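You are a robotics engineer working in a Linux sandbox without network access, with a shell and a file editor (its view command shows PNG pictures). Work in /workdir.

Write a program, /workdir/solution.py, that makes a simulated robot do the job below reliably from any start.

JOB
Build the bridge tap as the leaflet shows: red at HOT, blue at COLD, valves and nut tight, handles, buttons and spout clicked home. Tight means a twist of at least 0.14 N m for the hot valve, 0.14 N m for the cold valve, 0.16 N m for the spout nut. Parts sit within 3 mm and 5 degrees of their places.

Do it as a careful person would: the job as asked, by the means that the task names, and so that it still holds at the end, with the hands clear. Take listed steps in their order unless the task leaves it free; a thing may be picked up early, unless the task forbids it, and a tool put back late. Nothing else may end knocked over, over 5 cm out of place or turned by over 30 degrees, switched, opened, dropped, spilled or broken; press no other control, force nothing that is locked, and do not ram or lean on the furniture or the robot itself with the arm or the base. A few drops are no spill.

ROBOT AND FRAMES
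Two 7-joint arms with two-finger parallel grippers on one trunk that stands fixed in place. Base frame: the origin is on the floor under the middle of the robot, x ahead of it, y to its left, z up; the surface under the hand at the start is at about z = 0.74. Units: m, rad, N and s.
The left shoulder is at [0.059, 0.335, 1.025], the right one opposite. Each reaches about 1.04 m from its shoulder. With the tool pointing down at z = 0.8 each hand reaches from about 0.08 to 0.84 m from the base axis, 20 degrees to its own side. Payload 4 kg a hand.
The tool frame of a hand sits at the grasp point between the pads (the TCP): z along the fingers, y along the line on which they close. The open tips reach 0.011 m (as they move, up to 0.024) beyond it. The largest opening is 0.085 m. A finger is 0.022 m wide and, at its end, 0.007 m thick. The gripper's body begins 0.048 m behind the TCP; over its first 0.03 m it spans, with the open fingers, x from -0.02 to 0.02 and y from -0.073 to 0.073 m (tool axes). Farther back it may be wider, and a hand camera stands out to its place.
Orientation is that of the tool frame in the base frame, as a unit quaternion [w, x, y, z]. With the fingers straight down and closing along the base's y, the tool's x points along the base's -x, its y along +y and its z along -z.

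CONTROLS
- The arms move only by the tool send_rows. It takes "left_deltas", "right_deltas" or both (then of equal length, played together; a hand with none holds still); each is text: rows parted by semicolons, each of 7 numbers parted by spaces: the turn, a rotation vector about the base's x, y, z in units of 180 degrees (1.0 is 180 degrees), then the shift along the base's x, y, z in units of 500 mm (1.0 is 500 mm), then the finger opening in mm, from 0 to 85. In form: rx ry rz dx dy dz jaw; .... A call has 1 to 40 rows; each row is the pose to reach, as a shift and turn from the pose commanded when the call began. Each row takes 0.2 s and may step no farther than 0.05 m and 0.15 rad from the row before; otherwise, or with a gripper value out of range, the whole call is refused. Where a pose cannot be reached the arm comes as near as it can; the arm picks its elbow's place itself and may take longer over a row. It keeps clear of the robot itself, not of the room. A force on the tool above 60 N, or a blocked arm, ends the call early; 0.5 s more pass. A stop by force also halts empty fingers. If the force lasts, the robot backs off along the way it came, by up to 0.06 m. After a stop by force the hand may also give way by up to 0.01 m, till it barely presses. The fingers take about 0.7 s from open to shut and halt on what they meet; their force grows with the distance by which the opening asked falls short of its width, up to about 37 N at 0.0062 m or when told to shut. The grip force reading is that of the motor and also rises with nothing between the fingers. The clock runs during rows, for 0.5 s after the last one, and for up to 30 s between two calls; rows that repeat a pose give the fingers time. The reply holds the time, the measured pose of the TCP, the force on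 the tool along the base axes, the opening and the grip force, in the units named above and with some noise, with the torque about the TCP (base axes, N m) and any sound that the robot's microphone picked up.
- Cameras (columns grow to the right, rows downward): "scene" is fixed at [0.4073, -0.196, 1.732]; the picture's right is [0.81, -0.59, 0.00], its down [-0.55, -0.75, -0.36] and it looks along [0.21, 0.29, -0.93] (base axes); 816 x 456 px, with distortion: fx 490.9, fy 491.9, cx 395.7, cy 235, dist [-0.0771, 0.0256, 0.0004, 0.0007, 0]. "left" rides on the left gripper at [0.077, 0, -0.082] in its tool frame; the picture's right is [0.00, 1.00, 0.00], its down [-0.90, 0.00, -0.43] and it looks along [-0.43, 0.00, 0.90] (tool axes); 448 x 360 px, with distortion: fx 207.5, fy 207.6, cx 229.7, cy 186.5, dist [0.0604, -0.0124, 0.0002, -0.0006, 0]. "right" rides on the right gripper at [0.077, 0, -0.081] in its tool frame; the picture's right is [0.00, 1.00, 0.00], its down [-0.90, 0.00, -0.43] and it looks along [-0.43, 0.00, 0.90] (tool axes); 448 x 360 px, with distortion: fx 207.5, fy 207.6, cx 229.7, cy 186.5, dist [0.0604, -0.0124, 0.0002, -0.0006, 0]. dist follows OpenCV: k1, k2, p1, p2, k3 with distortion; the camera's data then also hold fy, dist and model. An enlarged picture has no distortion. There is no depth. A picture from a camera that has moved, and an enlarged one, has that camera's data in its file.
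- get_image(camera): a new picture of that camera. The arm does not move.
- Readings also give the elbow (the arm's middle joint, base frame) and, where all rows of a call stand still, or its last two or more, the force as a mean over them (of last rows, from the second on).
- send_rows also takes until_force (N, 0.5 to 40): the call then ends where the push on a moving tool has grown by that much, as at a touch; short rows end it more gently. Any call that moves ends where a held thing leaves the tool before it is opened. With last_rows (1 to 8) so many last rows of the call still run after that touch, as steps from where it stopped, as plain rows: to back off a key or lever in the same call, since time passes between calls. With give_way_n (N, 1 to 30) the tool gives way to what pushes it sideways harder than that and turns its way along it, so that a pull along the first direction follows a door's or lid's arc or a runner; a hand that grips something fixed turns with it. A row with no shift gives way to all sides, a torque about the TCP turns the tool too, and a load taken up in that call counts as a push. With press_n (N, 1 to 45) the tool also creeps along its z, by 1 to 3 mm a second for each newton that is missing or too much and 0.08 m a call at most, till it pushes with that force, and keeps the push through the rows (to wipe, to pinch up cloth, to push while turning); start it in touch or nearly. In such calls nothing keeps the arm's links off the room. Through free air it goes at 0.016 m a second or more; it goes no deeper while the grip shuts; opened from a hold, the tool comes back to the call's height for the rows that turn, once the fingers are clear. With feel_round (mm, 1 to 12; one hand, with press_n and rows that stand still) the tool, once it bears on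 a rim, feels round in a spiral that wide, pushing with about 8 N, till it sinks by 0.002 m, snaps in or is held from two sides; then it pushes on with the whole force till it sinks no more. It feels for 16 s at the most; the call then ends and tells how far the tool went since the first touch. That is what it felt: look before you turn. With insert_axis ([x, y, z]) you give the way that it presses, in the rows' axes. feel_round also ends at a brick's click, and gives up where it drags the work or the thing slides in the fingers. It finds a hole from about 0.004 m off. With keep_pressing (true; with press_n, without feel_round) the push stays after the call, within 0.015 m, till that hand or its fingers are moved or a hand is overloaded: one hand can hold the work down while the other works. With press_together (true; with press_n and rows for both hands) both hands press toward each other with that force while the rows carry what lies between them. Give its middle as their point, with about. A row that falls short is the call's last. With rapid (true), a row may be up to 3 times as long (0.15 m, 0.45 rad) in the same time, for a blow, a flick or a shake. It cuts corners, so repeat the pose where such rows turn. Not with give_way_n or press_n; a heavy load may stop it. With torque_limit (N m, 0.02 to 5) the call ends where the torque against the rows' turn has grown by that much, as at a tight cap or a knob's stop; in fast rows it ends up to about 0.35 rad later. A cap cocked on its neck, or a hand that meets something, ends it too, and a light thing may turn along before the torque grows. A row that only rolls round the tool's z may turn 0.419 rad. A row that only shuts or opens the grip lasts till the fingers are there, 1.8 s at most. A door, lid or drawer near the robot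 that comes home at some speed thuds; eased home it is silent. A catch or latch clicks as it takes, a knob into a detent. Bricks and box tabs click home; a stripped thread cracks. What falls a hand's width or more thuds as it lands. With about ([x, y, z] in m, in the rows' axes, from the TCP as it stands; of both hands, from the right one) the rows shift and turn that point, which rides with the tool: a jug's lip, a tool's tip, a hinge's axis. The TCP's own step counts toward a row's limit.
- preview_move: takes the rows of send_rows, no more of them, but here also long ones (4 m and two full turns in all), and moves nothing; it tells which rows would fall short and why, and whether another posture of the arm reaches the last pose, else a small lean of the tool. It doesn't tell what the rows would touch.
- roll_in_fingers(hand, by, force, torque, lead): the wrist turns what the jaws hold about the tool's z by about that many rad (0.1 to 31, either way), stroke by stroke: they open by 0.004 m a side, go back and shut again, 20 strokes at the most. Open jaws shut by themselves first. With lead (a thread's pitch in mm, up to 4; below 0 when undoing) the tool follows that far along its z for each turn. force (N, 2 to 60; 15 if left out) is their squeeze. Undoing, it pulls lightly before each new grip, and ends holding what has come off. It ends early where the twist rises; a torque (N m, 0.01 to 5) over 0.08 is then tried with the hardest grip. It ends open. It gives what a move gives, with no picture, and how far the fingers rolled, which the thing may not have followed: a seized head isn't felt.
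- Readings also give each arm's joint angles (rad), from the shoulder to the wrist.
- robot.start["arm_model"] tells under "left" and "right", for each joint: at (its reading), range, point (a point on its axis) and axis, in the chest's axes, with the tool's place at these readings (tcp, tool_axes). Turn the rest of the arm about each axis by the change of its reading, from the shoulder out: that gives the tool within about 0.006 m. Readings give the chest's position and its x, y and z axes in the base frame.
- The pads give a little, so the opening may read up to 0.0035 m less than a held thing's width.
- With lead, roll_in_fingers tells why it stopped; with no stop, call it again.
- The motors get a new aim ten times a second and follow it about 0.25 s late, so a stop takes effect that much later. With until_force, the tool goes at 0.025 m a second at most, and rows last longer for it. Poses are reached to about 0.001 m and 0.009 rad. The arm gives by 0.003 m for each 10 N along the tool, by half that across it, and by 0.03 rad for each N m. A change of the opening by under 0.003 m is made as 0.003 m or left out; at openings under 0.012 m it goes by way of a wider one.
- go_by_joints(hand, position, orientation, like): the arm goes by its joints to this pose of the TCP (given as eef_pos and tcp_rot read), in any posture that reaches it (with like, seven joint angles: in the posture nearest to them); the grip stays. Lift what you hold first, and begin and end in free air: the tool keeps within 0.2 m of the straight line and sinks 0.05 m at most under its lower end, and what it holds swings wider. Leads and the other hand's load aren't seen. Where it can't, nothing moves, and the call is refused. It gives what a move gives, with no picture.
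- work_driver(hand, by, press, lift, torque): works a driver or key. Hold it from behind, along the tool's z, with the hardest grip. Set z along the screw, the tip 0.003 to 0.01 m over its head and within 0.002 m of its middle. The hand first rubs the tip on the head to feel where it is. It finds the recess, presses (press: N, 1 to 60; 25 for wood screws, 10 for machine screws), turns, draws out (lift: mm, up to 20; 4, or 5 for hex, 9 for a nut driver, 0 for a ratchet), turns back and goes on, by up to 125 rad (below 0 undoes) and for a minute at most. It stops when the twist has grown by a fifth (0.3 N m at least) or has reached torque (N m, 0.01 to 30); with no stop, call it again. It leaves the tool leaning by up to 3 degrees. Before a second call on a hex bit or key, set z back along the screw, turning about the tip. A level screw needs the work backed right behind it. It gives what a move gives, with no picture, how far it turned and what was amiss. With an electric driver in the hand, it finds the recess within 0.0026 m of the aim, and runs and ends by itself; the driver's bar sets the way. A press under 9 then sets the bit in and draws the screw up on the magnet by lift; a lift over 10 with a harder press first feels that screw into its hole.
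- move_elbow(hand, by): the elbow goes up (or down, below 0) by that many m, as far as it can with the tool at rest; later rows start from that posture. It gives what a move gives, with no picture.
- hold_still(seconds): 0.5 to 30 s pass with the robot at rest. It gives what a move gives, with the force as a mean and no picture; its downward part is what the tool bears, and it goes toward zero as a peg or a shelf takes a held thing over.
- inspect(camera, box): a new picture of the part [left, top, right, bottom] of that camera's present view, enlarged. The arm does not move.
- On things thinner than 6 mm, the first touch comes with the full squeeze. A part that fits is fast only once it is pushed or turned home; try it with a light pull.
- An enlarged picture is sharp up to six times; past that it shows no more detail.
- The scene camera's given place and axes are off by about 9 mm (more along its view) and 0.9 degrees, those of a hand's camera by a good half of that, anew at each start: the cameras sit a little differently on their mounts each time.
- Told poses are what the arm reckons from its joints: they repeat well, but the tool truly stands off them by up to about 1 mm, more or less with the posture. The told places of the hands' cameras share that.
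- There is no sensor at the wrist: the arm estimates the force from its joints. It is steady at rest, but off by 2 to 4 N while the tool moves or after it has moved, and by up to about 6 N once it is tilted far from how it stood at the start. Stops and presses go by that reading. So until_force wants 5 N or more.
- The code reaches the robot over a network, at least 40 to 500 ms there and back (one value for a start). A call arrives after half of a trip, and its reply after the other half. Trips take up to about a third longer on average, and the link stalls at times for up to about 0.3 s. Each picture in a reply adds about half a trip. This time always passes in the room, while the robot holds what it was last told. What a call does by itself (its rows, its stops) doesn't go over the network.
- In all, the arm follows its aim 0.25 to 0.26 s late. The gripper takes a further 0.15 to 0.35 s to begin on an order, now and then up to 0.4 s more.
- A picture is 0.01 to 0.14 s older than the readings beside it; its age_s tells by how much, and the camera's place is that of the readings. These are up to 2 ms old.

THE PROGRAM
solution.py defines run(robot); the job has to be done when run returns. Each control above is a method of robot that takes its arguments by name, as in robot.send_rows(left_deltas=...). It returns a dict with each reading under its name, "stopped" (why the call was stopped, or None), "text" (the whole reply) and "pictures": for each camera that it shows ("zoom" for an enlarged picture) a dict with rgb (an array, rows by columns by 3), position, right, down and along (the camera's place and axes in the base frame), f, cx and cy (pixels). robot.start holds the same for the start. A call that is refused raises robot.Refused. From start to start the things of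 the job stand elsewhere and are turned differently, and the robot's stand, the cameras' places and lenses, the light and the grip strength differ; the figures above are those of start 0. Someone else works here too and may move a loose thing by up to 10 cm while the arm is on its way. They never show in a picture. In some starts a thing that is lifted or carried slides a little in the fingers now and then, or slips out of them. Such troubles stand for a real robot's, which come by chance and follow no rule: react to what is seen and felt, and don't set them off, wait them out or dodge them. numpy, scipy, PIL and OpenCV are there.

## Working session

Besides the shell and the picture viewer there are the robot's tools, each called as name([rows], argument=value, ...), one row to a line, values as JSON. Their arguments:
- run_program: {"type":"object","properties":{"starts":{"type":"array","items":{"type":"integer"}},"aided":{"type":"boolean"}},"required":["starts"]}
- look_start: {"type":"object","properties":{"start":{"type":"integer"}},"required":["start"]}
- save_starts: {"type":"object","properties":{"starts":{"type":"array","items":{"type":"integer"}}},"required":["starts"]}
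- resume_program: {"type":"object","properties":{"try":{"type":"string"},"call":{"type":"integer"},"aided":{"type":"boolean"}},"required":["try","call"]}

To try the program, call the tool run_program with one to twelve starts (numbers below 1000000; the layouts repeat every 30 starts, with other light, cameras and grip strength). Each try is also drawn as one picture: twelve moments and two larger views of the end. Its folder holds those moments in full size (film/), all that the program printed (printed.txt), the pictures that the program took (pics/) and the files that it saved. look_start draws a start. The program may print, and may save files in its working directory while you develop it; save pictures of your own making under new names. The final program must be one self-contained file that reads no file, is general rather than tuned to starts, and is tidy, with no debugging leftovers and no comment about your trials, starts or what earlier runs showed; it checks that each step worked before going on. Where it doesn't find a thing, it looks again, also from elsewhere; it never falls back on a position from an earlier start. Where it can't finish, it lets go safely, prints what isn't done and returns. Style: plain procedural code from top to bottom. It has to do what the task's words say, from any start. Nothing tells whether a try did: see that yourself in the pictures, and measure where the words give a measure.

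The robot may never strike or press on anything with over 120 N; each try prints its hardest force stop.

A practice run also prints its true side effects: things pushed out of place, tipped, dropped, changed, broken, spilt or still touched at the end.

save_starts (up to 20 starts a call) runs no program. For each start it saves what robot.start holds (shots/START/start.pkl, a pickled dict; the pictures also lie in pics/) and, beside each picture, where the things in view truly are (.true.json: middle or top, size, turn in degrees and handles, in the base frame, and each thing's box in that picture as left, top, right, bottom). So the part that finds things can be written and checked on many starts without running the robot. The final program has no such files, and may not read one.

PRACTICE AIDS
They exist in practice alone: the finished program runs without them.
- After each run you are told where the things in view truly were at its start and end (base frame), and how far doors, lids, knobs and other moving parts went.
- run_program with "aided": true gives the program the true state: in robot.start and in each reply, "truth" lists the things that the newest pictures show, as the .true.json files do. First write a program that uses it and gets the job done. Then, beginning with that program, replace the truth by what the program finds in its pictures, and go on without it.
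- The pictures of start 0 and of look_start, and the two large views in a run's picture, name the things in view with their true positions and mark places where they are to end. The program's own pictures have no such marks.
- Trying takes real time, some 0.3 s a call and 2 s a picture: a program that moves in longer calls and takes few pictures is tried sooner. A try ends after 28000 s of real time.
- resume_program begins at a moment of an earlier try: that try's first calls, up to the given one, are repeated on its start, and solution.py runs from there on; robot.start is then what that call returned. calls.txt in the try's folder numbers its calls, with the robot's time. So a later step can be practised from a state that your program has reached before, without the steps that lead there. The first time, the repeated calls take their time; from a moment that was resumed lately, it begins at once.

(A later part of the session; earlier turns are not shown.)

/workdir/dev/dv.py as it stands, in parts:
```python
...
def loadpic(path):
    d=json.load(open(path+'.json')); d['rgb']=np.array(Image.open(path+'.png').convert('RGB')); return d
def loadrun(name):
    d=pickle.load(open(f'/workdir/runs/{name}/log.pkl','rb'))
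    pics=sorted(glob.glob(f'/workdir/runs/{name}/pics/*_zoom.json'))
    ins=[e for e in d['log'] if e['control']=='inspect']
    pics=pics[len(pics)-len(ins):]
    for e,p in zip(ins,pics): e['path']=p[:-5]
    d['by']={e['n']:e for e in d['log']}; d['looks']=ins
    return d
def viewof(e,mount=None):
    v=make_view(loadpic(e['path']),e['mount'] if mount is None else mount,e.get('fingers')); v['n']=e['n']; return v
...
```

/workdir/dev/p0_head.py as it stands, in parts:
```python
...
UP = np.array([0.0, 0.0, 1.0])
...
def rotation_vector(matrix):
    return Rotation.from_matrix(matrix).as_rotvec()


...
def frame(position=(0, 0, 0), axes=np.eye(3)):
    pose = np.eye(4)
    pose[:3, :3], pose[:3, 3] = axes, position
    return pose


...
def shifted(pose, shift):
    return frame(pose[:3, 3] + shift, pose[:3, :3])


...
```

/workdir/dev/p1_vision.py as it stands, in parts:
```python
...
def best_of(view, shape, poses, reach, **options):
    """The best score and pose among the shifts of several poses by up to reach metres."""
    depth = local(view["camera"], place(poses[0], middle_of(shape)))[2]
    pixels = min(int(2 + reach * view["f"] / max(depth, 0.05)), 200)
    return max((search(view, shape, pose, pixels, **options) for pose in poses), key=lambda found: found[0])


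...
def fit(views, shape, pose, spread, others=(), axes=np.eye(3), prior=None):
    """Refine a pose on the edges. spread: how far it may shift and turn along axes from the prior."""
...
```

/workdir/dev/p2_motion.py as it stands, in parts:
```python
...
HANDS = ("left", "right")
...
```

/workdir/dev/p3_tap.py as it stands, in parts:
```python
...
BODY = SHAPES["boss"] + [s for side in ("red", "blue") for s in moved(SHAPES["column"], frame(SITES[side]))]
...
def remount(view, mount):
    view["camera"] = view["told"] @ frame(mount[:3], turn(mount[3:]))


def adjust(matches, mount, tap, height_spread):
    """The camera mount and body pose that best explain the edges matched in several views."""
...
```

```bash
cd /workdir && cut -c1-170 runs/013_start4/printed.txt | sed 's/ q \[.*//; s/, (.tap body.*//' | grep -v "^stroke [1-4]" | awk '/^      truth/{if(skip){skip=0; next}} {print} ' | sed -n '1,12p;95,215p'
```

```text
True [array([-0.4947, -6.1392, -1.3986,  6.5086,  1.8143, 19.1041]), array([-7.0691,  2.0522,  7.6421,  0.7327, -1.9185, -7.1722])] [0.6663 0.001  0.7512]
plan valve red left -0.25 0.0
   close #26 score 0.62 quality 0.77 [0.6601 0.1805 0.7532] tilt [-0.  0.] yaw 0.0
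      truth [('hot valve', [0.66, 0.18, 0.783], -90.0, 0)]
grip #31 57.1 left [0.6602, 0.18, 0.8008] F [2.3, -0.4, 1.3] T [-0.21, 0.26, 0.05] w 0.026
   site #34 score 0.43 quality 0.68 [0.6647 0.0751 0.7512] tilt [0. 0.] yaw -0.1
   held #36 score 0.45 quality 0.71 [0.6654 0.0772 0.8174] tilt [-1.1  1.1] yaw -15.1 [-0.2 -0.3  1.2] [-0.6  1.4 -0. ]
      truth [('hot valve', [0.666, 0.076, 0.848], -104.0, 1)]
hover #39 63.9 left [0.6661, 0.0736, 0.8661] F [0.5, 0.9, -0.8] T [-0.18, 0.21, -0.12] w 0.026
      truth [('hot valve', [0.666, 0.075, 0.848], -104.0, 1)
pressed 48.3 #40 66.7 left [0.6657, 0.0733, 0.8483] F [-1.7, 2.7, 6.6] T [-0.1, 0.15, 0.03] w 0.0248
      truth [('hot valve', [0.665, 0.075, 0.83], -98.0, 0)
   after #190 score 0.00 quality 0.00 [0.665  0.0007 0.8172] tilt [0. 0.] yaw -0.1
      truth [('bearing ring', [0.666, 0.001, 0.821], -120.0, 0)]
plan nut None right 0.29 0.0
   close #193 score 0.57 quality 0.49 [ 0.5714 -0.1837  0.7512] tilt [0. 0.] yaw -0.0
      truth [('spout nut', [0.57, -0.185, 0.759], -90.0, 0)]
grip #198 351.1 right [0.5719, -0.1834, 0.7777] F [-0.4, -1.2, 0.5] T [0.14, -0.12, 0.08] w 0.0396
   site #201 score 0.58 quality 0.48 [0.6668 0.0016 0.7512] tilt [-0. -0.] yaw -0.1
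   held #203 score 0.53 quality 0.56 [0.667  0.0016 0.8389] tilt [0.2 0.4] yaw 14.8 [-2.7  0.3 -0.3] [-0.2 -0.2 -0. ]
      truth [('spout nut', [0.665, 0.0, 0.846], -75.0, 0)]
hover #206 360.2 right [0.6701, 0.0027, 0.8657] F [-0.6, -0.1, -1.3] T [-0.01, -0.2, 0.16] w 0.0396
      truth [('spout nut', [0.668, 0.002, 0.847], -75.0, 0)
pressed 83.2 #207 362.3 right [0.67, 0.0033, 0.8606] F [-1.1, -1.0, 6.9] T [-0.02, -0.02, 0.23] w 0.0396
      truth [('spout nut', [0.668, 0.002, 0.842], -75.0, 0)
   ! 208 371.3 {'stopped': 'stopped in row 5 (right hand): it sank and bears again, or is held from two sides; the commanded pose is now the measured one', 'the right too
felt 79.8 #209 373.5 right [0.6671, 0.002, 0.8572] F [-1.3, -1.2, 6.9] T [-0.03, 0.06, 0.09] w 0.0396
      truth [('spout nut', [0.665, 0.001, 0.839], -75.0, 0)
stroke 0 #216 385.7 right [0.6654, 0.0018, 0.8567] F [-7.2, -1.3, 2.7] T [0.04, -0.44, 0.16] w 0.0396
      truth [('spout nut', [0.665, 0.001, 0.837], 45.0, 0)
      truth [('spout nut', [0.666, 0.001, 0.836], 165.0, 0)
      truth [('spout nut', [0.666, 0.001, 0.835], -75.0, 0)
      truth [('spout nut', [0.666, 0.001, 0.834], 45.0, 0)
   ! 235 435.7 {'stopped': 'stopped in row 8 (right hand): the torque grew by the amount asked; the commanded pose is now the measured one', 'stopped in row 8 (right hand
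      truth [('spout nut', [0.666, 0.001, 0.833], -67.0, 0)
    torque 0.29 0.26 0.415
    torque 0.42 0.26 0.389
    torque 0.45 0.26 0.362
    torque 0.49 0.26 0.336
    torque 0.5 0.26 0.313
    torque 0.5 0.26 0.287
   ! 246 447.7 {'stopped': 'stopped in row 2 (right hand): the torque grew by the amount asked; the commanded pose is now the measured one', 'stopped in row 2 (right hand
stroke 5 #246 447.7 right [0.6655, 0.0011, 0.8516] F [-1.3, -0.8, 0.0] T [0.15, -0.02, 0.14] w 0.0408
      truth [('spout nut', [0.666, 0.001, 0.833], -66.0, 0)
    torque 0.35 0.1 2.551
    torque 0.43 0.1 2.528
    torque 0.4 0.1 2.509
    torque 0.42 0.1 2.484
    torque 0.44 0.1 2.458
    torque 0.49 0.1 2.431
   ! 256 457.0 {'stopped': 'stopped in row 3 (right hand): the torque grew by the amount asked; the commanded pose is now the measured one', 'stopped in row 3 (right hand
stroke 6 #256 457.0 right [0.6661, 0.0006, 0.8512] F [0.1, -1.2, 1.6] T [0.1, -0.17, 0.12] w 0.0408
      truth [('spout nut', [0.666, 0.001, 0.833], -67.0, 0)
    torque 0.47 0.12 2.515
    torque 0.44 0.12 2.488
    torque 0.38 0.12 2.461
    torque 0.37 0.12 2.435
    torque 0.37 0.12 2.411
    torque 0.36 0.12 2.384
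   ! 265 465.3 {'stopped': 'stopped in row 2 (right hand): the torque grew by the amount asked; the commanded pose is now the measured one', 'stopped in row 2 (right hand
stroke 7 #265 465.3 right [0.6661, 0.0005, 0.8515] F [-0.3, -0.9, -0.1] T [-0.08, -0.11, 0.11] w 0.0408
      truth [('spout nut', [0.666, 0.001, 0.833], -65.0, 0)
    torque 0.39 0.01 2.564
    torque 0.38 0.01 2.547
    torque 0.41 0.01 2.522
    torque 0.4 0.01 2.494
    torque 0.43 0.01 2.469
    torque 0.49 0.01 2.444
      truth [('spout nut', [0.666, 0.001, 0.833], -73.0, 0)
screwed True
   after #274 score 0.00 quality 0.00 [0.6668 0.0016 0.8252] tilt [0. 0.] yaw -0.1
      truth [('spout nut', [0.666, 0.001, 0.833], -72.0, 0)]
plan handle blue right 0.09 0.0
   close #276 score 0.42 quality 0.55 [ 0.6968 -0.2786  0.7512] tilt [-0.  0.] yaw 19.2
      truth [('cold handle', [0.695, -0.28, 0.764], -70.0, 0)]
grip #281 481.9 right [0.6976, -0.2788, 0.7928] F [-1.8, -0.3, -0.1] T [0.05, -0.2, 0.17] w 0.0232
   site #284 score 0.54 quality 0.96 [ 0.6669 -0.0733  0.7932] tilt [-0.  0.] yaw -0.1
   held #286 score 0.35 quality 0.53 [ 0.668  -0.072   0.8597] tilt [-0.6  1.1] yaw 0.3 [-2.   0.6 -0.8] [-1.   1.1 -0.5]
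      truth [('cold handle', [0.665, -0.073, 0.872], -89.0, 1)]
hover #289 490.0 right [0.6705, -0.074, 0.899] F [-1.1, -1.0, -1.9] T [0.04, -0.11, 0.15] w 0.0232
      truth [('cold handle', [0.668, -0.073, 0.87], -90.0, 1)
pressed 101.0 #290 492.8 right [0.6699, -0.0744, 0.893] F [-3.9, -1.1, 8.3] T [-0.12, -0.06, 0.34] w 0.0232
      truth [('cold handle', [0.667, -0.073, 0.865], -90.0, 1)
   ! 291 495.7 {'stopped': 'stopped in row 5 (right hand): it sank and bears again, or is held from two sides; the commanded pose is now the measured one', 'the right too
felt 89.5 #292 498.4 right [0.6683, -0.0753, 0.8815] F [-1.8, -0.9, 6.0] T [0.05, -0.08, 0.12] w 0.0232
      truth [('cold handle', [0.666, -0.074, 0.853], -90.0, 0)
push 15 89.3 #293 500.2 right [0.6683, -0.0753, 0.8813] F [-4.6, -2.4, 15.0] T [0.0, 0.08, 0.13] w 0.0232
      truth [('cold handle', [0.666, -0.074, 0.853], -90.0, 0)
   ! 294 502.0 {'heard': 'snap'}
push 25 87.7 #294 502.0 right [0.668, -0.0753, 0.8797] F [-8.8, -4.5, 22.5] T [0.07, -0.01, 0.14] w 0.0232
      truth [('cold handle', [0.666, -0.074, 0.852], -90.0, 0)
   after #299 score 0.00 quality 0.00 [ 0.6669 -0.0733  0.8402] tilt [0. 0.] yaw -0.1
      truth [('cold handle', [0.666, -0.074, 0.852], -90.0, 0)]
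plan handle red right 0.4 0.12
   close #301 score 0.46 quality 0.58 [ 0.5965 -0.2786  0.7512] tilt [ 0. -0.] yaw 0.0
      truth [('hot handle', [0.595, -0.28, 0.764], -90.0, 0)]
grip #306 513.4 right [0.5938, -0.28, 0.7934] F [0.1, -0.5, 0.1] T [-0.09, -0.12, 0.18] w 0.0236
   site #309 score 0.54 quality 0.95 [0.6672 0.0767 0.7932] tilt [ 0. -0.] yaw -0.1
   held #311 score 0.32 quality 0.42 [0.6676 0.0767 0.8591] tilt [-1.2  0.2] yaw 0.9 [-2.1  0.7 -0.6] [-0.6  1.2 -0.9]
      truth [('hot handle', [0.665, 0.075, 0.871], -85.0, 1)]
hover #314 521.7 right [0.6676, 0.077, 0.9002] F [-0.8, 0.3, -0.8] T [-0.02, -0.16, 0.17] w 0.0232
      truth [('hot handle', [0.668, 0.077, 0.871], -86.0, 1)
pressed 92.6 #315 524.5 right [0.6673, 0.0763, 0.8857] F [-6.2, -3.2, 6.7] T [-0.11, -0.12, 0.06] w 0.0232
      truth [('hot handle', [0.667, 0.076, 0.857], -84.0, 7)
   ! 316 537.2 {'stopped': 'stopped in row 5 (right hand): it sank and bears again, or is held from two sides; the commanded pose is now the measured one', 'the right too
felt 88.6 #317 540.0 right [0.6644, 0.0739, 0.8816] F [-0.9, -0.1, 6.6] T [0.0, -0.04, 0.12] w 0.0232
      truth [('hot handle', [0.666, 0.075, 0.853], -84.0, 2)
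push 15 88.2 #318 541.7 right [0.6646, 0.0744, 0.8811] F [-3.6, -2.1, 13.4] T [-0.04, -0.01, 0.14] w 0.0232
      truth [('hot handle', [0.667, 0.076, 0.852], -84.0, 1)
   ! 319 543.5 {'heard': 'snap'}
push 25 87.0 #319 543.5 right [0.6644, 0.0747, 0.8799] F [-7.2, -4.3, 23.6] T [-0.21, 0.03, 0.08] w 0.0232
      truth [('hot handle', [0.666, 0.076, 0.852], -84.0, 0)
   after #324 score 0.00 quality 0.00 [0.6672 0.0767 0.8402] tilt [0. 0.] yaw -0.1
      truth [('hot handle', [0.666, 0.076, 0.852], -84.0, 0)]
plan button blue left -0.23 0.12
   close #327 score 0.66 quality 0.98 [0.715  0.1809 0.7672] tilt [0. 0.] yaw -0.0
      truth [('cold button', [0.715, 0.18, 0.775], -90.0, 0)]
grip #332 560.9 left [0.7122, 0.181, 0.8005] F [0.2, 1.0, 0.2] T [-0.36, 0.12, -0.11] w 0.0216
   site #335 score 0.43 quality 0.58 [ 0.6656 -0.0737  0.8402] tilt [0. 0.] yaw 0.5
   held #337 score 0.53 quality 0.86 [ 0.6664 -0.0723  0.8715] tilt [0.5 0.5] yaw -15.3 [ 0.3 -0.5  0.1] [-0.5 -0.3 -0.1]
      truth [('cold button', [0.667, -0.073, 0.88], -105.0, 1)]
hover #340 568.7 left [0.6626, -0.0725, 0.9043] F [0.7, 1.8, -0.3] T [-0.17, 0.14, -0.13] w 0.0216
      truth [('cold button', [0.666, -0.074, 0.879], -105.0, 1)
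pressed 108.5 #341 570.8 left [0.6628, -0.0728, 0.893] F [-2.1, 2.7, 7.2] T [-0.02, 0.07, 0.0] w 0.0216
      truth [('cold button', [0.666, -0.074, 0.868], -105.0, 1)
push 15 108.4 #342 572.6 left [0.6627, -0.0729, 0.8929] F [-4.4, 4.3, 15.0] T [0.04, 0.18, 0.0] w 0.0216
      truth [('cold button', [0.666, -0.074, 0.868], -105.0, 1)
push 25 108.2 #343 574.4 left [0.6627, -0.073, 0.8927] F [-8.1, 6.7, 24.3] T [0.07, 0.22, 0.03] w 0.0216
      truth [('cold button', [0.667, -0.074, 0.868], -105.0, 1)
   ! 344 576.1 {'heard': 'snap'}
push 35 107.0 #344 576.1 left [0.6625, -0.0731, 0.8915] F [-12.5, 9.6, 34.3] T [0.1, 0.25, 0.0] w 0.0216
      truth [('cold button', [0.666, -0.074, 0.867], -105.0, 0)
   after #349 score 0.00 quality 0.00 [ 0.6656 -0.0737  0.8602] tilt [0. 0.] yaw -0.1
```

```bash
cd /workdir && cat > dev/t3.py <<'EOF'
exec(open('/workdir/dev/dv.py').read())
def tp(r,h): return frame(r[h+'_eef_pos'],Rotation.from_quat(np.roll(r[h+'_tcp_rot'],-1)).as_matrix())
for name in ('013_start3','013_start4'):
    d=loadrun(name)
    for h in HANDS: print(h,d['state'][h]['told mount'][:3,3])
    for e in d['looks']:
        h=e['hand']; n=e['n']
        k=n-1
        while h+'_eef_pos' not in d['by'][k]['reply']: k-=1
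        T=tp(d['by'][k]['reply'],h); V=e['fingers'][0]
        if h=='right' or n<60: print(n,h,e.get('what'),e.get('kind'),((V[:3,3]-T[:3,3])*1e3).round(2),(rotation_vector(V[:3,:3]@T[:3,:3].T)*1e3).round(1),loadpic(e['path'])['age_s'],'TCP',T[:3,3],'found',e['found'][:3,3] if 'found' in e else '')
EOF
python3 dev/t3.py
```

```text
left [ 0.0771  0.0003 -0.0818]
right [ 0.0768  0.0016 -0.0812]
4 left None None [-0.76  0.07 -0.31] [-0.1  1.6  0.7] 0.034 TCP [ 0.6331 -0.0273  0.9566] found 
6 left None None [-0.77  0.25  0.68] [0.8 2.1 1.7] 0.018 TCP [0.6485 0.0004 1.0128] found 
8 left None None [-0.49  0.38  0.01] [0.2 2.2 0.5] 0.042 TCP [0.61   0.0435 0.9232] found 
10 left None None [-0.03  0.06 -0.03] [-0.4 -0.3 -1.2] 0.038 TCP [0.675  0.0508 0.9571] found 
12 left None None [-0.16  0.9  -0.12] [-0.1  1.7  0.7] 0.021 TCP [0.647  0.0302 0.9417] found 
15 right None None [1.35 2.53 0.7 ] [ 0.8  1.6 -0.9] 0.015 TCP [0.6307 0.0303 0.9614] found 
17 right None None [0.5  3.13 0.27] [-0.2  1.6 -0.7] 0.038 TCP [0.6464 0.0057 1.0174] found 
19 right None None [-0.77  2.57  0.33] [-1.1  2.4  0.4] 0.015 TCP [ 0.6052 -0.0384  0.9278] found 
21 right None None [-1.43  1.07  0.49] [1.  0.6 0. ] 0.046 TCP [ 0.6742 -0.0462  0.9619] found 
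23 right None None [-0.97  2.62  0.31] [-1.5  0.4 -0.4] 0.035 TCP [ 0.6421 -0.0245  0.9454] found 
26 left close valve [-0.72  0.11 -0.11] [-0.9  0.7 -2.4] 0.024 TCP [0.66   0.1802 0.8575] found [0.6599 0.1801 0.7535]
34 left site None [-0.3   0.65 -0.08] [-1.9  2.6  1. ] 0.026 TCP [0.626  0.0988 0.8865] found [0.6647 0.0753 0.7515]
36 left held valve [-0.43  0.68 -0.16] [-1.1  1.   0.8] 0.038 TCP [0.6651 0.0755 0.8657] found [0.6661 0.075  0.8184]
94 right resting valve [-0.27  2.42  0.44] [-0.2 -0.6 -1.5] 0.025 TCP [ 0.6635 -0.0757  0.8932] found [ 0.6644 -0.0738  0.8005]
126 right after valve [-0.91  0.21  0.34] [-0.6 -1.  -0.2] 0.017 TCP [ 0.6646 -0.0744  0.8857] found [ 0.6644 -0.0738  0.7935]
194 right close nut [0.03 3.12 0.97] [-0.1  0.6 -1.5] 0.025 TCP [ 0.5692 -0.1865  0.8102] found [ 0.5508 -0.175   0.7515]
197 right close nut [-0.2   2.94  0.53] [-0.3  1.1  0.5] 0.045 TCP [ 0.6331 -0.201   0.8097] found [ 0.6321 -0.2002  0.751 ]
205 right site None [-0.6   2.9   0.62] [-0.9  1.4 -1.1] 0.022 TCP [ 0.6262 -0.0252  0.8849] found [0.6644 0.0016 0.7515]
207 right held nut [-0.78  2.59  0.57] [-0.3  0.6  0.5] 0.033 TCP [0.6647 0.0013 0.8652] found [0.665  0.0028 0.8409]
279 right after nut [-1.13  0.48  0.59] [-1.   1.2  0.3] 0.047 TCP [0.6645 0.0003 0.896 ] found [0.6644 0.0016 0.8255]
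281 right close handle [-0.34  2.89  0.37] [-1.3  1.4  0.4] 0.043 TCP [ 0.6951 -0.2795  0.8222] found [ 0.6943 -0.2783  0.7515]
289 right site None [0.52 3.64 0.61] [2.4 1.  1.2] 0.045 TCP [ 0.6206 -0.062   0.9207] found [ 0.6642 -0.072   0.7935]
291 right held handle [0.72 2.86 0.53] [-0.9  0.2  0.6] 0.046 TCP [ 0.6635 -0.0715  0.8992] found [ 0.6648 -0.0705  0.8584]
303 right after handle [0.86 2.97 0.66] [-0.6  0.5 -0.5] 0.024 TCP [ 0.6612 -0.075   0.9205] found [ 0.6642 -0.072   0.8405]
305 right close handle [-0.16  2.97  0.48] [-0.7  1.1 -0.5] 0.017 TCP [ 0.5929 -0.2807  0.8219] found [ 0.5946 -0.2784  0.7515]
313 right site None [-0.39  2.87  0.27] [-0.9  1.4 -0.2] 0.027 TCP [0.6212 0.0593 0.9213] found [0.6645 0.077  0.7935]
315 right held handle [-0.36  2.83  0.59] [-1.8  0.3 -0.2] 0.045 TCP [0.6629 0.0756 0.9009] found [0.6639 0.0777 0.8578]
328 right after handle [-0.41  3.05  0.96] [-0.5  2.7 -0.8] 0.028 TCP [0.6622 0.0772 0.9164] found [0.6645 0.077  0.8405]
left [ 0.077   0.0003 -0.0818]
right [ 0.0754  0.0005 -0.0815]
4 left None None [-0.32  0.22  0.25] [-0.1  1.   1. ] 0.04 TCP [ 0.6341 -0.0285  0.9567] found 
6 left None None [-0.01  0.42  0.63] [2.8 0.5 0.4] 0.033 TCP [0.6498 0.0011 1.0123] found 
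8 left None None [-0.1   0.53 -0.04] [ 1.  -0.   0.6] 0.029 TCP [0.6101 0.0439 0.9237] found 
10 left None None [0.34 0.5  0.04] [1.5 0.4 1.7] 0.032 TCP [0.6766 0.0493 0.9568] found 
12 left None None [0.07 0.67 0.03] [ 2.8  1.4 -1.3] 0.035 TCP [0.6477 0.0305 0.9415] found 
15 right None None [2.76 0.6  0.36] [4.4 1.2 0.2] 0.035 TCP [0.6319 0.0308 0.9601] found 
17 right None None [2.51 1.22 0.39] [ 1.2  1.2 -1.9] 0.038 TCP [0.6473 0.0045 1.0174] found 
19 right None None [2.08 1.7  0.73] [-1.9  1.6  1.2] 0.027 TCP [ 0.607  -0.0386  0.9282] found 
21 right None None [0.56 1.8  0.16] [-0.7  1.5  0.4] 0.03 TCP [ 0.6735 -0.0441  0.9596] found 
23 right None None [1.62 2.35 0.41] [ 0.3  2.1 -0.1] 0.033 TCP [ 0.6431 -0.0252  0.9452] found 
26 left close valve [0.08 0.91 0.24] [1.1 1.3 0.4] 0.026 TCP [0.6591 0.1813 0.8576] found [0.6601 0.1805 0.7532]
34 left site None [0.04 0.87 0.27] [ 2.  -0.5 -0.5] 0.027 TCP [0.6275 0.0973 0.8854] found [0.6647 0.0751 0.7512]
36 left held valve [-0.03  0.88 -0.06] [ 1.3  0.3 -0.3] 0.044 TCP [0.6654 0.0755 0.8662] found [0.6654 0.0772 0.8174]
98 right resting valve [2.4  1.86 0.16] [ 0.8  1.  -1.1] 0.045 TCP [ 0.6635 -0.0752  0.8939] found [ 0.666  -0.0738  0.8002]
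131 right after valve [ 0.22  1.09 -0.13] [0.5 0.6 0.8] 0.023 TCP [ 0.6651 -0.0748  0.887 ] found [ 0.666  -0.0738  0.7932]
193 right close nut [2.48 1.84 0.06] [-0.4  2.9 -0.5] 0.028 TCP [ 0.5694 -0.1856  0.8107] found [ 0.5714 -0.1837  0.7512]
201 right site None [2.26 2.18 0.04] [0.8 2.3 0.1] 0.016 TCP [ 0.6267 -0.0222  0.8856] found [0.6668 0.0016 0.7512]
203 right held nut [ 2.83  1.78 -0.07] [ 1.4  2.3 -0.2] 0.045 TCP [0.6668 0.0019 0.8651] found [0.667  0.0016 0.8389]
274 right after nut [0.17 1.45 0.56] [-0.2  1.7 -1.2] 0.022 TCP [0.6654 0.0007 0.8965] found [0.6668 0.0016 0.8252]
276 right close handle [ 2.64  1.58 -0.03] [ 0.3  2.6 -1.2] 0.018 TCP [ 0.6949 -0.2797  0.8214] found [ 0.6968 -0.2786  0.7512]
284 right site None [3.17 0.72 0.39] [ 3.5  2.9 -1. ] 0.026 TCP [ 0.6239 -0.0623  0.9197] found [ 0.6669 -0.0733  0.7932]
286 right held handle [3.29 1.06 0.01] [ 1.7  2.1 -0.2] 0.019 TCP [ 0.6678 -0.0731  0.9005] found [ 0.668  -0.072   0.8597]
299 right after handle [3.22 1.07 0.49] [3.3 1.2 0.3] 0.028 TCP [ 0.6683 -0.0753  0.9232] found [ 0.6669 -0.0733  0.8402]
301 right close handle [2.26 2.06 0.07] [-0.6  2.1 -0.3] 0.038 TCP [ 0.5934 -0.2807  0.8228] found [ 0.5965 -0.2786  0.7512]
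309 right site None [ 2.63  1.54 -0.12] [ 3.3  2.9 -0.6] 0.045 TCP [0.6229 0.0581 0.9193] found [0.6672 0.0767 0.7932]
311 right held handle [2.47 1.99 0.33] [1.9 2.1 0.6] 0.035 TCP [0.6643 0.0749 0.9006] found [0.6676 0.0767 0.8591]
324 right after handle [ 2.43  1.76 -0.03] [ 0.   2.5 -0.9] 0.015 TCP [0.6637 0.0732 0.9218] found [0.6672 0.0767 0.8402]
```

```bash
cd /workdir && cat > dev/t3.py <<'EOF'
exec(open('/workdir/dev/dv.py').read())
def tp(r,h): return frame(r[h+'_eef_pos'],Rotation.from_quat(np.roll(r[h+'_tcp_rot'],-1)).as_matrix())
for name in ('013_start3','013_start4'):
    d=loadrun(name); L=[e for e in d['log'] if 'left_eef_pos' in e['reply']]
    for a,b in zip(L,L[1:]):
        for h in HANDS:
            if h+'_deltas' in a['arguments'] and h+'_deltas' not in b['arguments']: print('creep',a['n'],h,((tp(b['reply'],h)-tp(a['reply'],h))[:3,3]*1e3).round(1))
for name in ('013_start3','013_start4','012_start21','012_start12','012_start2'):
    d=loadrun(name)
    for h in HANDS:
      for mode in ('pic','eef','mixed'):
        M=d['state'][h]['told mount'].copy(); M[:3,3]=[0.077,0,-0.0816]
        views=[]
        for e in d['looks']:
            if e['hand']!=h or not ('calibrate' in e['tag']): continue
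            k=e['n']-1
            while h+'_eef_pos' not in d['by'][k]['reply']: k-=1
            T=tp(d['by'][k]['reply'],h); v=viewof(e)
            if mode=='eef': v['told']=T@M
            if mode=='mixed': v['told']=frame(T[:3,3],e['fingers'][0][:3,:3])@M
            views.append(v)
        mount=np.zeros(6); tap=frame([0.668,0.004,0.748])
        for reach,heights in ((0.025,np.arange(-0.02,0.021,0.005)),(0.004,[0]),(0.002,[0])):
            matches=[]
            for v in views:
                remount(v,mount)
                s,P=best_of(v,BODY,[shifted(tap,z*UP) for z in heights],reach)
                P,q,m=fit([v],BODY,P,[0.005]*3+[0.02,0.02,0.05]); matches+=m
            mount,tap=adjust(matches,mount,tap,0.05)
        res=[]
        for v,p,uv,ac in matches:
            remount(v,mount); P=fit([v],BODY,tap,[0.005,0.005,0.005,1e-5,1e-5,1e-5])[0]; res.append((P[:3,3]-tap[:3,3])*1e3)
        print(name,h,mode,(mount*1e3).round(1),((tap[:3,3]-[0.665,0,0.751])*1e3).round(2),'rms',np.sqrt(np.mean(np.square(res),0)).round(2))
EOF
python3 dev/t3.py
```

```text
creep 13 left [ 0.2 -0.2  0. ]
creep 24 right [-0.7 -0.1  0. ]
creep 92 left [ 0.   0.1 -0.1]
creep 127 right [ 0.  -0.1  0. ]
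creep 192 left [ 1.1 -0.1  0.2]
creep 329 right [-0.3  0.1  0. ]
creep 13 left [ 0.1 -0.1  0.1]
creep 24 right [-0.1 -0.1  0.1]
creep 96 left [ 0.8  0.5 -0.1]
creep 132 right [-0.1  0.1  0.1]
creep 191 left [-0.1  0.2  0. ]
creep 325 right [0.  0.  0.1]
013_start3 left pic [-0.7  3.1 -3.3  3.8 -3.   2. ] [-0.18  0.12  1.18] rms [0.14 0.1  0.12]
013_start3 left eef [-0.7  2.8 -3.7  1.  -3.3 -0.4] [0.4  0.04 1.3 ] rms [0.13 0.11 0.3 ]
013_start3 left mixed [-1.1  3.  -3.5  2.2 -1.4  0.6] [ 0.22 -0.    1.17] rms [0.1  0.12 0.32]
013_start3 right pic [ 6.5  3.3 -2.9 -5.7 12.9  1.3] [-0.1   1.4  -0.17] rms [0.04 0.07 0.13]
013_start3 right eef [ 7.2  3.7 -3.  -5.1 12.2 -3.5] [-0.06 -0.34  0.27] rms [0.06 0.06 0.13]
013_start3 right mixed [ 7.   3.6 -2.7 -4.7 12.3 -3. ] [-0.22 -0.27 -0.11] rms [0.03 0.06 0.09]
013_start4 left pic [-0.5 -6.  -1.6  6.5  1.7 19.1] [-0.66  0.13  0.59] rms [0.25 0.3  0.29]
013_start4 left eef [ 0.1 -5.2 -1.2  9.2 -0.7 19. ] [-0.62 -0.33  0.05] rms [0.24 0.25 0.28]
013_start4 left mixed [-0.5 -5.5 -1.7  7.7  2.5 18. ] [-0.7  -0.19  0.48] rms [0.23 0.28 0.27]
013_start4 right pic [-7.1  2.   7.9  0.7 -2.  -7.2] [ 1.33  1.05 -0.12] rms [0.16 0.09 0.05]
013_start4 right eef [ -7.2   2.8   8.    0.2   0.5 -17.6] [-0.17 -0.21 -0.05] rms [0.14 0.15 0.11]
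013_start4 right mixed [ -7.4   2.4   8.   -0.    0.3 -12. ] [-0.25 -0.02 -0.2 ] rms [0.09 0.1  0.13]
012_start21 left pic [ 4.2  1.7 -1.3 -9.7  0.1 -0.9] [1.03 0.06 0.5 ] rms [0.09 0.04 0.18]
012_start21 left eef [ 4.1  1.9 -1.5 -8.5  0.6 -0.9] [0.6  0.33 0.65] rms [0.07 0.1  0.26]
012_start21 left mixed [  4.3   1.5  -1.3 -10.6   0.   -1.8] [0.65 0.24 0.37] rms [0.1  0.09 0.24]
012_start21 right pic [ 2.1 -3.8  8.4 -4.2 -0.1 -5.4] [ 1.36 -1.72  0.39] rms [0.15 0.09 0.18]
012_start21 right eef [ 1.9 -4.5  9.2 -5.7 -0.9 -2.1] [ 0.18 -0.13 -0.55] rms [0.11 0.04 0.18]
012_start21 right mixed [ 1.9 -4.2  9.1 -5.1  0.1 -5.2] [ 0.23 -0.21 -0.22] rms [0.07 0.07 0.11]
012_start12 left pic [  1.7   1.9 -16.4  -1.6   1.6  -6.5] [ 0.47 -0.94 -0.44] rms [0.09 0.08 0.12]
012_start12 left eef [  1.7   3.7 -12.7   7.7   0.    5.8] [ 0.07 -0.48  0.39] rms [0.14 0.16 0.39]
012_start12 left mixed [  1.4   2.8 -12.4   2.9   0.4   7.2] [ 0.44 -0.44  0.19] rms [0.11 0.13 0.4 ]
012_start12 right pic [ 0.5 -2.4 -2.3  5.2 -5.7  3.2] [-0.62 -0.86 -0.69] rms [0.04 0.06 0.25]
012_start12 right eef [-0.7 -1.  -2.7 12.5  0.2  3.8] [ 0.23 -0.27  0.07] rms [0.12 0.09 0.23]
012_start12 right mixed [-0.3 -1.8 -2.4  7.9 -1.6  3. ] [ 0.64 -0.4  -0.2 ] rms [0.09 0.1  0.27]
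012_start2 left pic [ 2.7 -3.4 -1.1 -3.7  1.8 -0.8] [ 0.03 -0.11  0.78] rms [0.19 0.12 0.19]
012_start2 left eef [ 2.4 -2.6 -2.2 -2.9  2.6  0.4] [ 0.04 -0.26  1.73] rms [0.14 0.07 0.29]
012_start2 left mixed [ 2.  -2.5 -2.3 -2.   3.6  5.4] [ 0.23 -0.25  2.02] rms [0.21 0.11 0.3 ]
012_start2 right pic [-4.5 -3.8  7.   7.8  7.3  3.3] [ 0.26  1.55 -0.82] rms [0.11 0.09 0.18]
012_start2 right eef [-2.7 -2.4  5.1 11.4  1.5 -7.2] [ 0.04 -0.31  1.4 ] rms [0.1  0.11 0.24]
012_start2 right mixed [-3.4 -2.3  5.8 12.8  4.8 -6.2] [ 0.06 -0.17  0.82] rms [0.13 0.1  0.16]
```

```bash
cd /workdir && cat > dev/t3.py <<'EOF'
exec(open('/workdir/dev/dv.py').read())
def tp(r,h): return frame(r[h+'_eef_pos'],Rotation.from_quat(np.roll(r[h+'_tcp_rot'],-1)).as_matrix())
for name in ('013_start3','013_start4'):
    d=loadrun(name)
    for h in HANDS:
        rows=[];A=[];y=[];yr=[]
        for e in d['looks']:
            if e['hand']!=h: continue
            k=e['n']-1
            while h+'_eef_pos' not in d['by'][k]['reply']: k-=1
            T=tp(d['by'][k]['reply'],h); V=e['fingers'][0]
            A.append(np.c_[T[:3,:3],np.eye(3)]); y.append(V[:3,3]-T[:3,3]); yr.append(rotation_vector(V[:3,:3]@T[:3,:3].T)); rows.append((e['n'],e.get('what'),T,d['by'][k]['reply'][h+'_joint angles']))
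        AA=np.vstack(A+[1e-2*np.eye(6)]); x=np.linalg.lstsq(AA,np.r_[np.concatenate(y),np.zeros(6)],rcond=None)[0]; xr=np.linalg.lstsq(AA,np.r_[np.concatenate(yr),np.zeros(6)],rcond=None)[0]
        print(name,h,'mount',(d['state'][h]['told mount'][:3,3]+x[:3]),'b',x[3:]*1e3,'rot',xr*1e3)
        if h=='right':
          for (n,w,T,q),a,b,c in zip(rows,A,y,yr): print('   ',n,w,T[:3,3].round(2),((b-a[:,:3]@x[:3])*1e3).round(1),((c-a[:,:3]@xr[:3])*1e3).round(1),np.round(q,1))
EOF
python3 dev/t3.py
```

```text
013_start3 left mount [ 0.0769  0.     -0.0819] b [-0.4359  0.152  -0.1724] rot [-0.1311 -0.1752  1.3079 -0.3891  1.482   1.1798]
013_start3 right mount [ 0.0768  0.     -0.0815] b [0.1843 1.5145 0.1756] rot [-0.2011 -0.5903  0.3015 -0.1565  0.5901  0.0803]
    15 None [0.63 0.03 0.96] [0.  1.7 0.3] [ 0.4  1.1 -0.6] [ 0.6  1.   0.2  0.4 -0.2  1.7 -1.5]
    17 None [0.65 0.01 1.02] [ 0.2  1.6 -0.1] [-0.2  0.9 -0.3] [ 0.6  0.8  0.1  0.7  0.   1.5 -0.7]
    19 None [ 0.61 -0.04  0.93] [0.2 1.4 0. ] [-0.8  1.9  0.7] [ 0.3  0.5 -0.2  1.8  0.1  0.3  0. ]
    21 None [ 0.67 -0.05  0.96] [-0.   1.7  0.1] [1.4 1.  0.3] [ 0.3  1.1 -0.5  0.4  0.5  1.7  1.5]
    23 None [ 0.64 -0.02  0.95] [ 0.2  1.7 -0. ] [-0.9  0.2 -0.1] [ 0.3  0.9 -0.4  0.8  0.3  1.4  0.3]
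    94 resting [ 0.66 -0.08  0.89] [0.3 1.  0.1] [ 0.2 -1.1 -1.2] [ 0.3  1.  -0.3  0.8  0.2  1.4 -0.1]
    126 after [ 0.66 -0.07  0.89] [ 0.2  1.2 -0. ] [-0.3 -0.4  0.1] [ 0.2  1.1 -0.8  0.8  0.7  1.5  1.6]
    194 close [ 0.57 -0.19  0.81] [0.4 1.6 0.6] [ 0.2  0.1 -1.1] [ 0.   0.8 -0.5  1.5  0.4  0.9 -0.3]
    197 close [ 0.63 -0.2   0.81] [0.1 1.4 0.2] [0.  0.6 0.8] [-0.   0.9 -0.5  1.3  0.4  1.  -0.3]
    205 site [ 0.63 -0.03  0.88] [0.2 1.6 0.3] [-0.4  1.  -0.8] [ 0.3  1.  -0.5  0.9  0.4  1.4 -0.1]
    207 held [0.66 0.   0.87] [0.1 1.3 0.2] [0.2 0.2 0.8] [ 0.4  1.2 -0.5  0.6  0.5  1.5 -0. ]
    279 after [0.66 0.   0.9 ] [-0.1  1.6  0.2] [-0.8  1.8  0.6] [ 0.4  1.1 -0.3  0.5  0.3  1.6  1.8]
    281 close [ 0.7  -0.28  0.82] [-0.3  1.4  0. ] [-1.   0.8  0.7] [ 0.1  1.   0.1  1.  -0.1  1.2  0. ]
    289 site [ 0.62 -0.06  0.92] [0.1 2.2 0.3] [2.4 0.4 1.5] [ 0.5  0.8  0.2  1.  -0.1  1.3 -0.6]
    291 held [ 0.66 -0.07  0.9 ] [0.3 1.4 0.2] [-0.8 -0.4  0.9] [ 0.5  1.   0.2  0.8 -0.1  1.4 -0.6]
    303 after [ 0.66 -0.08  0.92] [0.4 1.5 0.3] [-0.5 -0.1 -0.2] [ 0.4  0.9  0.1  0.8 -0.1  1.4 -0.6]
    305 close [ 0.59 -0.28  0.82] [0.4 1.6 0.1] [-0.3  0.7 -0.2] [ 0.   0.7 -0.   1.6 -0.   0.7  0.3]
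    313 site [0.62 0.06 0.92] [ 0.2  1.4 -0.1] [-0.5  1.   0.1] [ 0.6  0.9 -0.   0.8  0.   1.3 -0.2]
    315 held [0.66 0.08 0.9 ] [0.2 1.4 0.2] [-1.4 -0.1  0.1] [ 0.6  1.1 -0.   0.5  0.   1.4 -0.2]
    328 after [0.66 0.08 0.92] [0.2 1.6 0.6] [-0.1  2.3 -0.4] [ 0.6  1.1  0.   0.4  0.   1.5 -0.2]
013_start4 left mount [ 0.0768 -0.     -0.0815] b [0.0053 0.418  0.2989] rot [ 0.5405 -0.5783 -0.4476  1.1524  0.7497 -0.2325]
013_start4 right mount [ 0.0766 -0.0001 -0.082 ] b [ 1.6081  0.8629 -0.4113] rot [ 0.75   -1.3304 -3.6627  1.1506  0.9953 -3.9733]
    15 None [0.63 0.03 0.96] [ 1.6  1.3 -0.2] [ 2.9  1.1 -3.4] [ 0.6  1.   0.2  0.4 -0.1  1.7 -1.5]
    17 None [0.65 0.   1.02] [ 1.3  0.9 -0.4] [ 1.  -0.1 -5.7] [ 0.6  0.9  0.1  0.7  0.   1.5 -0.7]
    19 None [ 0.61 -0.04  0.93] [ 1.8  0.8 -0.4] [ 0.1  1.4 -2.3] [ 0.3  0.5 -0.2  1.8  0.1  0.3  0. ]
    21 None [ 0.67 -0.04  0.96] [ 1.6  0.9 -0.4] [ 0.8  1.4 -3.3] [ 0.3  1.1 -0.6  0.4  0.5  1.7  1.5]
    23 None [ 0.64 -0.03  0.95] [ 1.3  1.  -0.2] [ 1.   0.9 -3.8] [ 0.3  0.9 -0.5  0.7  0.4  1.5  0.3]
    98 resting [ 0.66 -0.08  0.89] [ 1.5  0.8 -0.4] [ 0.7 -0.5 -4.8] [ 0.3  1.  -0.3  0.8  0.3  1.4 -0.1]
    131 after [ 0.67 -0.07  0.89] [ 1.5  0.6 -0.7] [ 1.9  1.  -2.9] [ 0.2  1.1 -0.8  0.8  0.7  1.5  1.7]
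    193 close [ 0.57 -0.19  0.81] [ 1.5  0.9 -0.5] [-0.7  1.5 -4.1] [ 0.   0.8 -0.4  1.5  0.4  0.9 -0.3]
    201 site [ 0.63 -0.02  0.89] [ 1.5  1.  -0.5] [ 0.9  0.8 -3.5] [ 0.3  1.  -0.5  0.9  0.4  1.4 -0.1]
    203 held [0.67 0.   0.87] [ 2.1  0.6 -0.6] [ 1.5  0.7 -3.8] [ 0.4  1.2 -0.4  0.5  0.4  1.5 -0.1]
    274 after [0.67 0.   0.9 ] [1.5 1.1 0. ] [ 1.2  2.3 -4.9] [ 0.4  1.2 -0.7  0.5  0.6  1.6  1.8]
    276 close [ 0.69 -0.28  0.82] [ 1.4  0.9 -0.6] [-0.3  1.2 -4.9] [-0.1  1.  -0.3  1.   0.3  1.2 -0.1]
    284 site [ 0.62 -0.06  0.92] [ 1.8  0.5 -0.1] [ 2.4  1.8 -4.7] [ 0.3  0.9 -0.2  0.9  0.2  1.4 -0.8]
    286 held [ 0.67 -0.07  0.9 ] [ 1.9  0.8 -0.5] [ 0.7  1.  -3.9] [ 0.3  1.  -0.2  0.7  0.2  1.4 -0.7]
    299 after [ 0.67 -0.08  0.92] [ 1.9  0.8 -0.1] [ 2.3  0.2 -3.4] [ 0.3  1.  -0.2  0.8  0.2  1.4 -0.7]
    301 close [ 0.59 -0.28  0.82] [ 1.4  1.1 -0.6] [-0.4  0.8 -4.1] [-0.2  0.7 -0.4  1.6  0.3  0.7  0.1]
    309 site [0.62 0.06 0.92] [ 1.8  0.5 -0.8] [ 3.6  1.5 -4.3] [ 0.5  1.  -0.3  0.8  0.3  1.3 -0.3]
    311 held [0.66 0.07 0.9 ] [ 1.6  1.  -0.3] [ 2.1  0.8 -3.1] [ 0.5  1.1 -0.3  0.5  0.3  1.5 -0.3]
    324 after [0.66 0.07 0.92] [ 1.6  0.8 -0.8] [ 0.3  1.3 -4.6] [ 0.5  1.1 -0.3  0.6  0.3  1.4 -0.3]
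```

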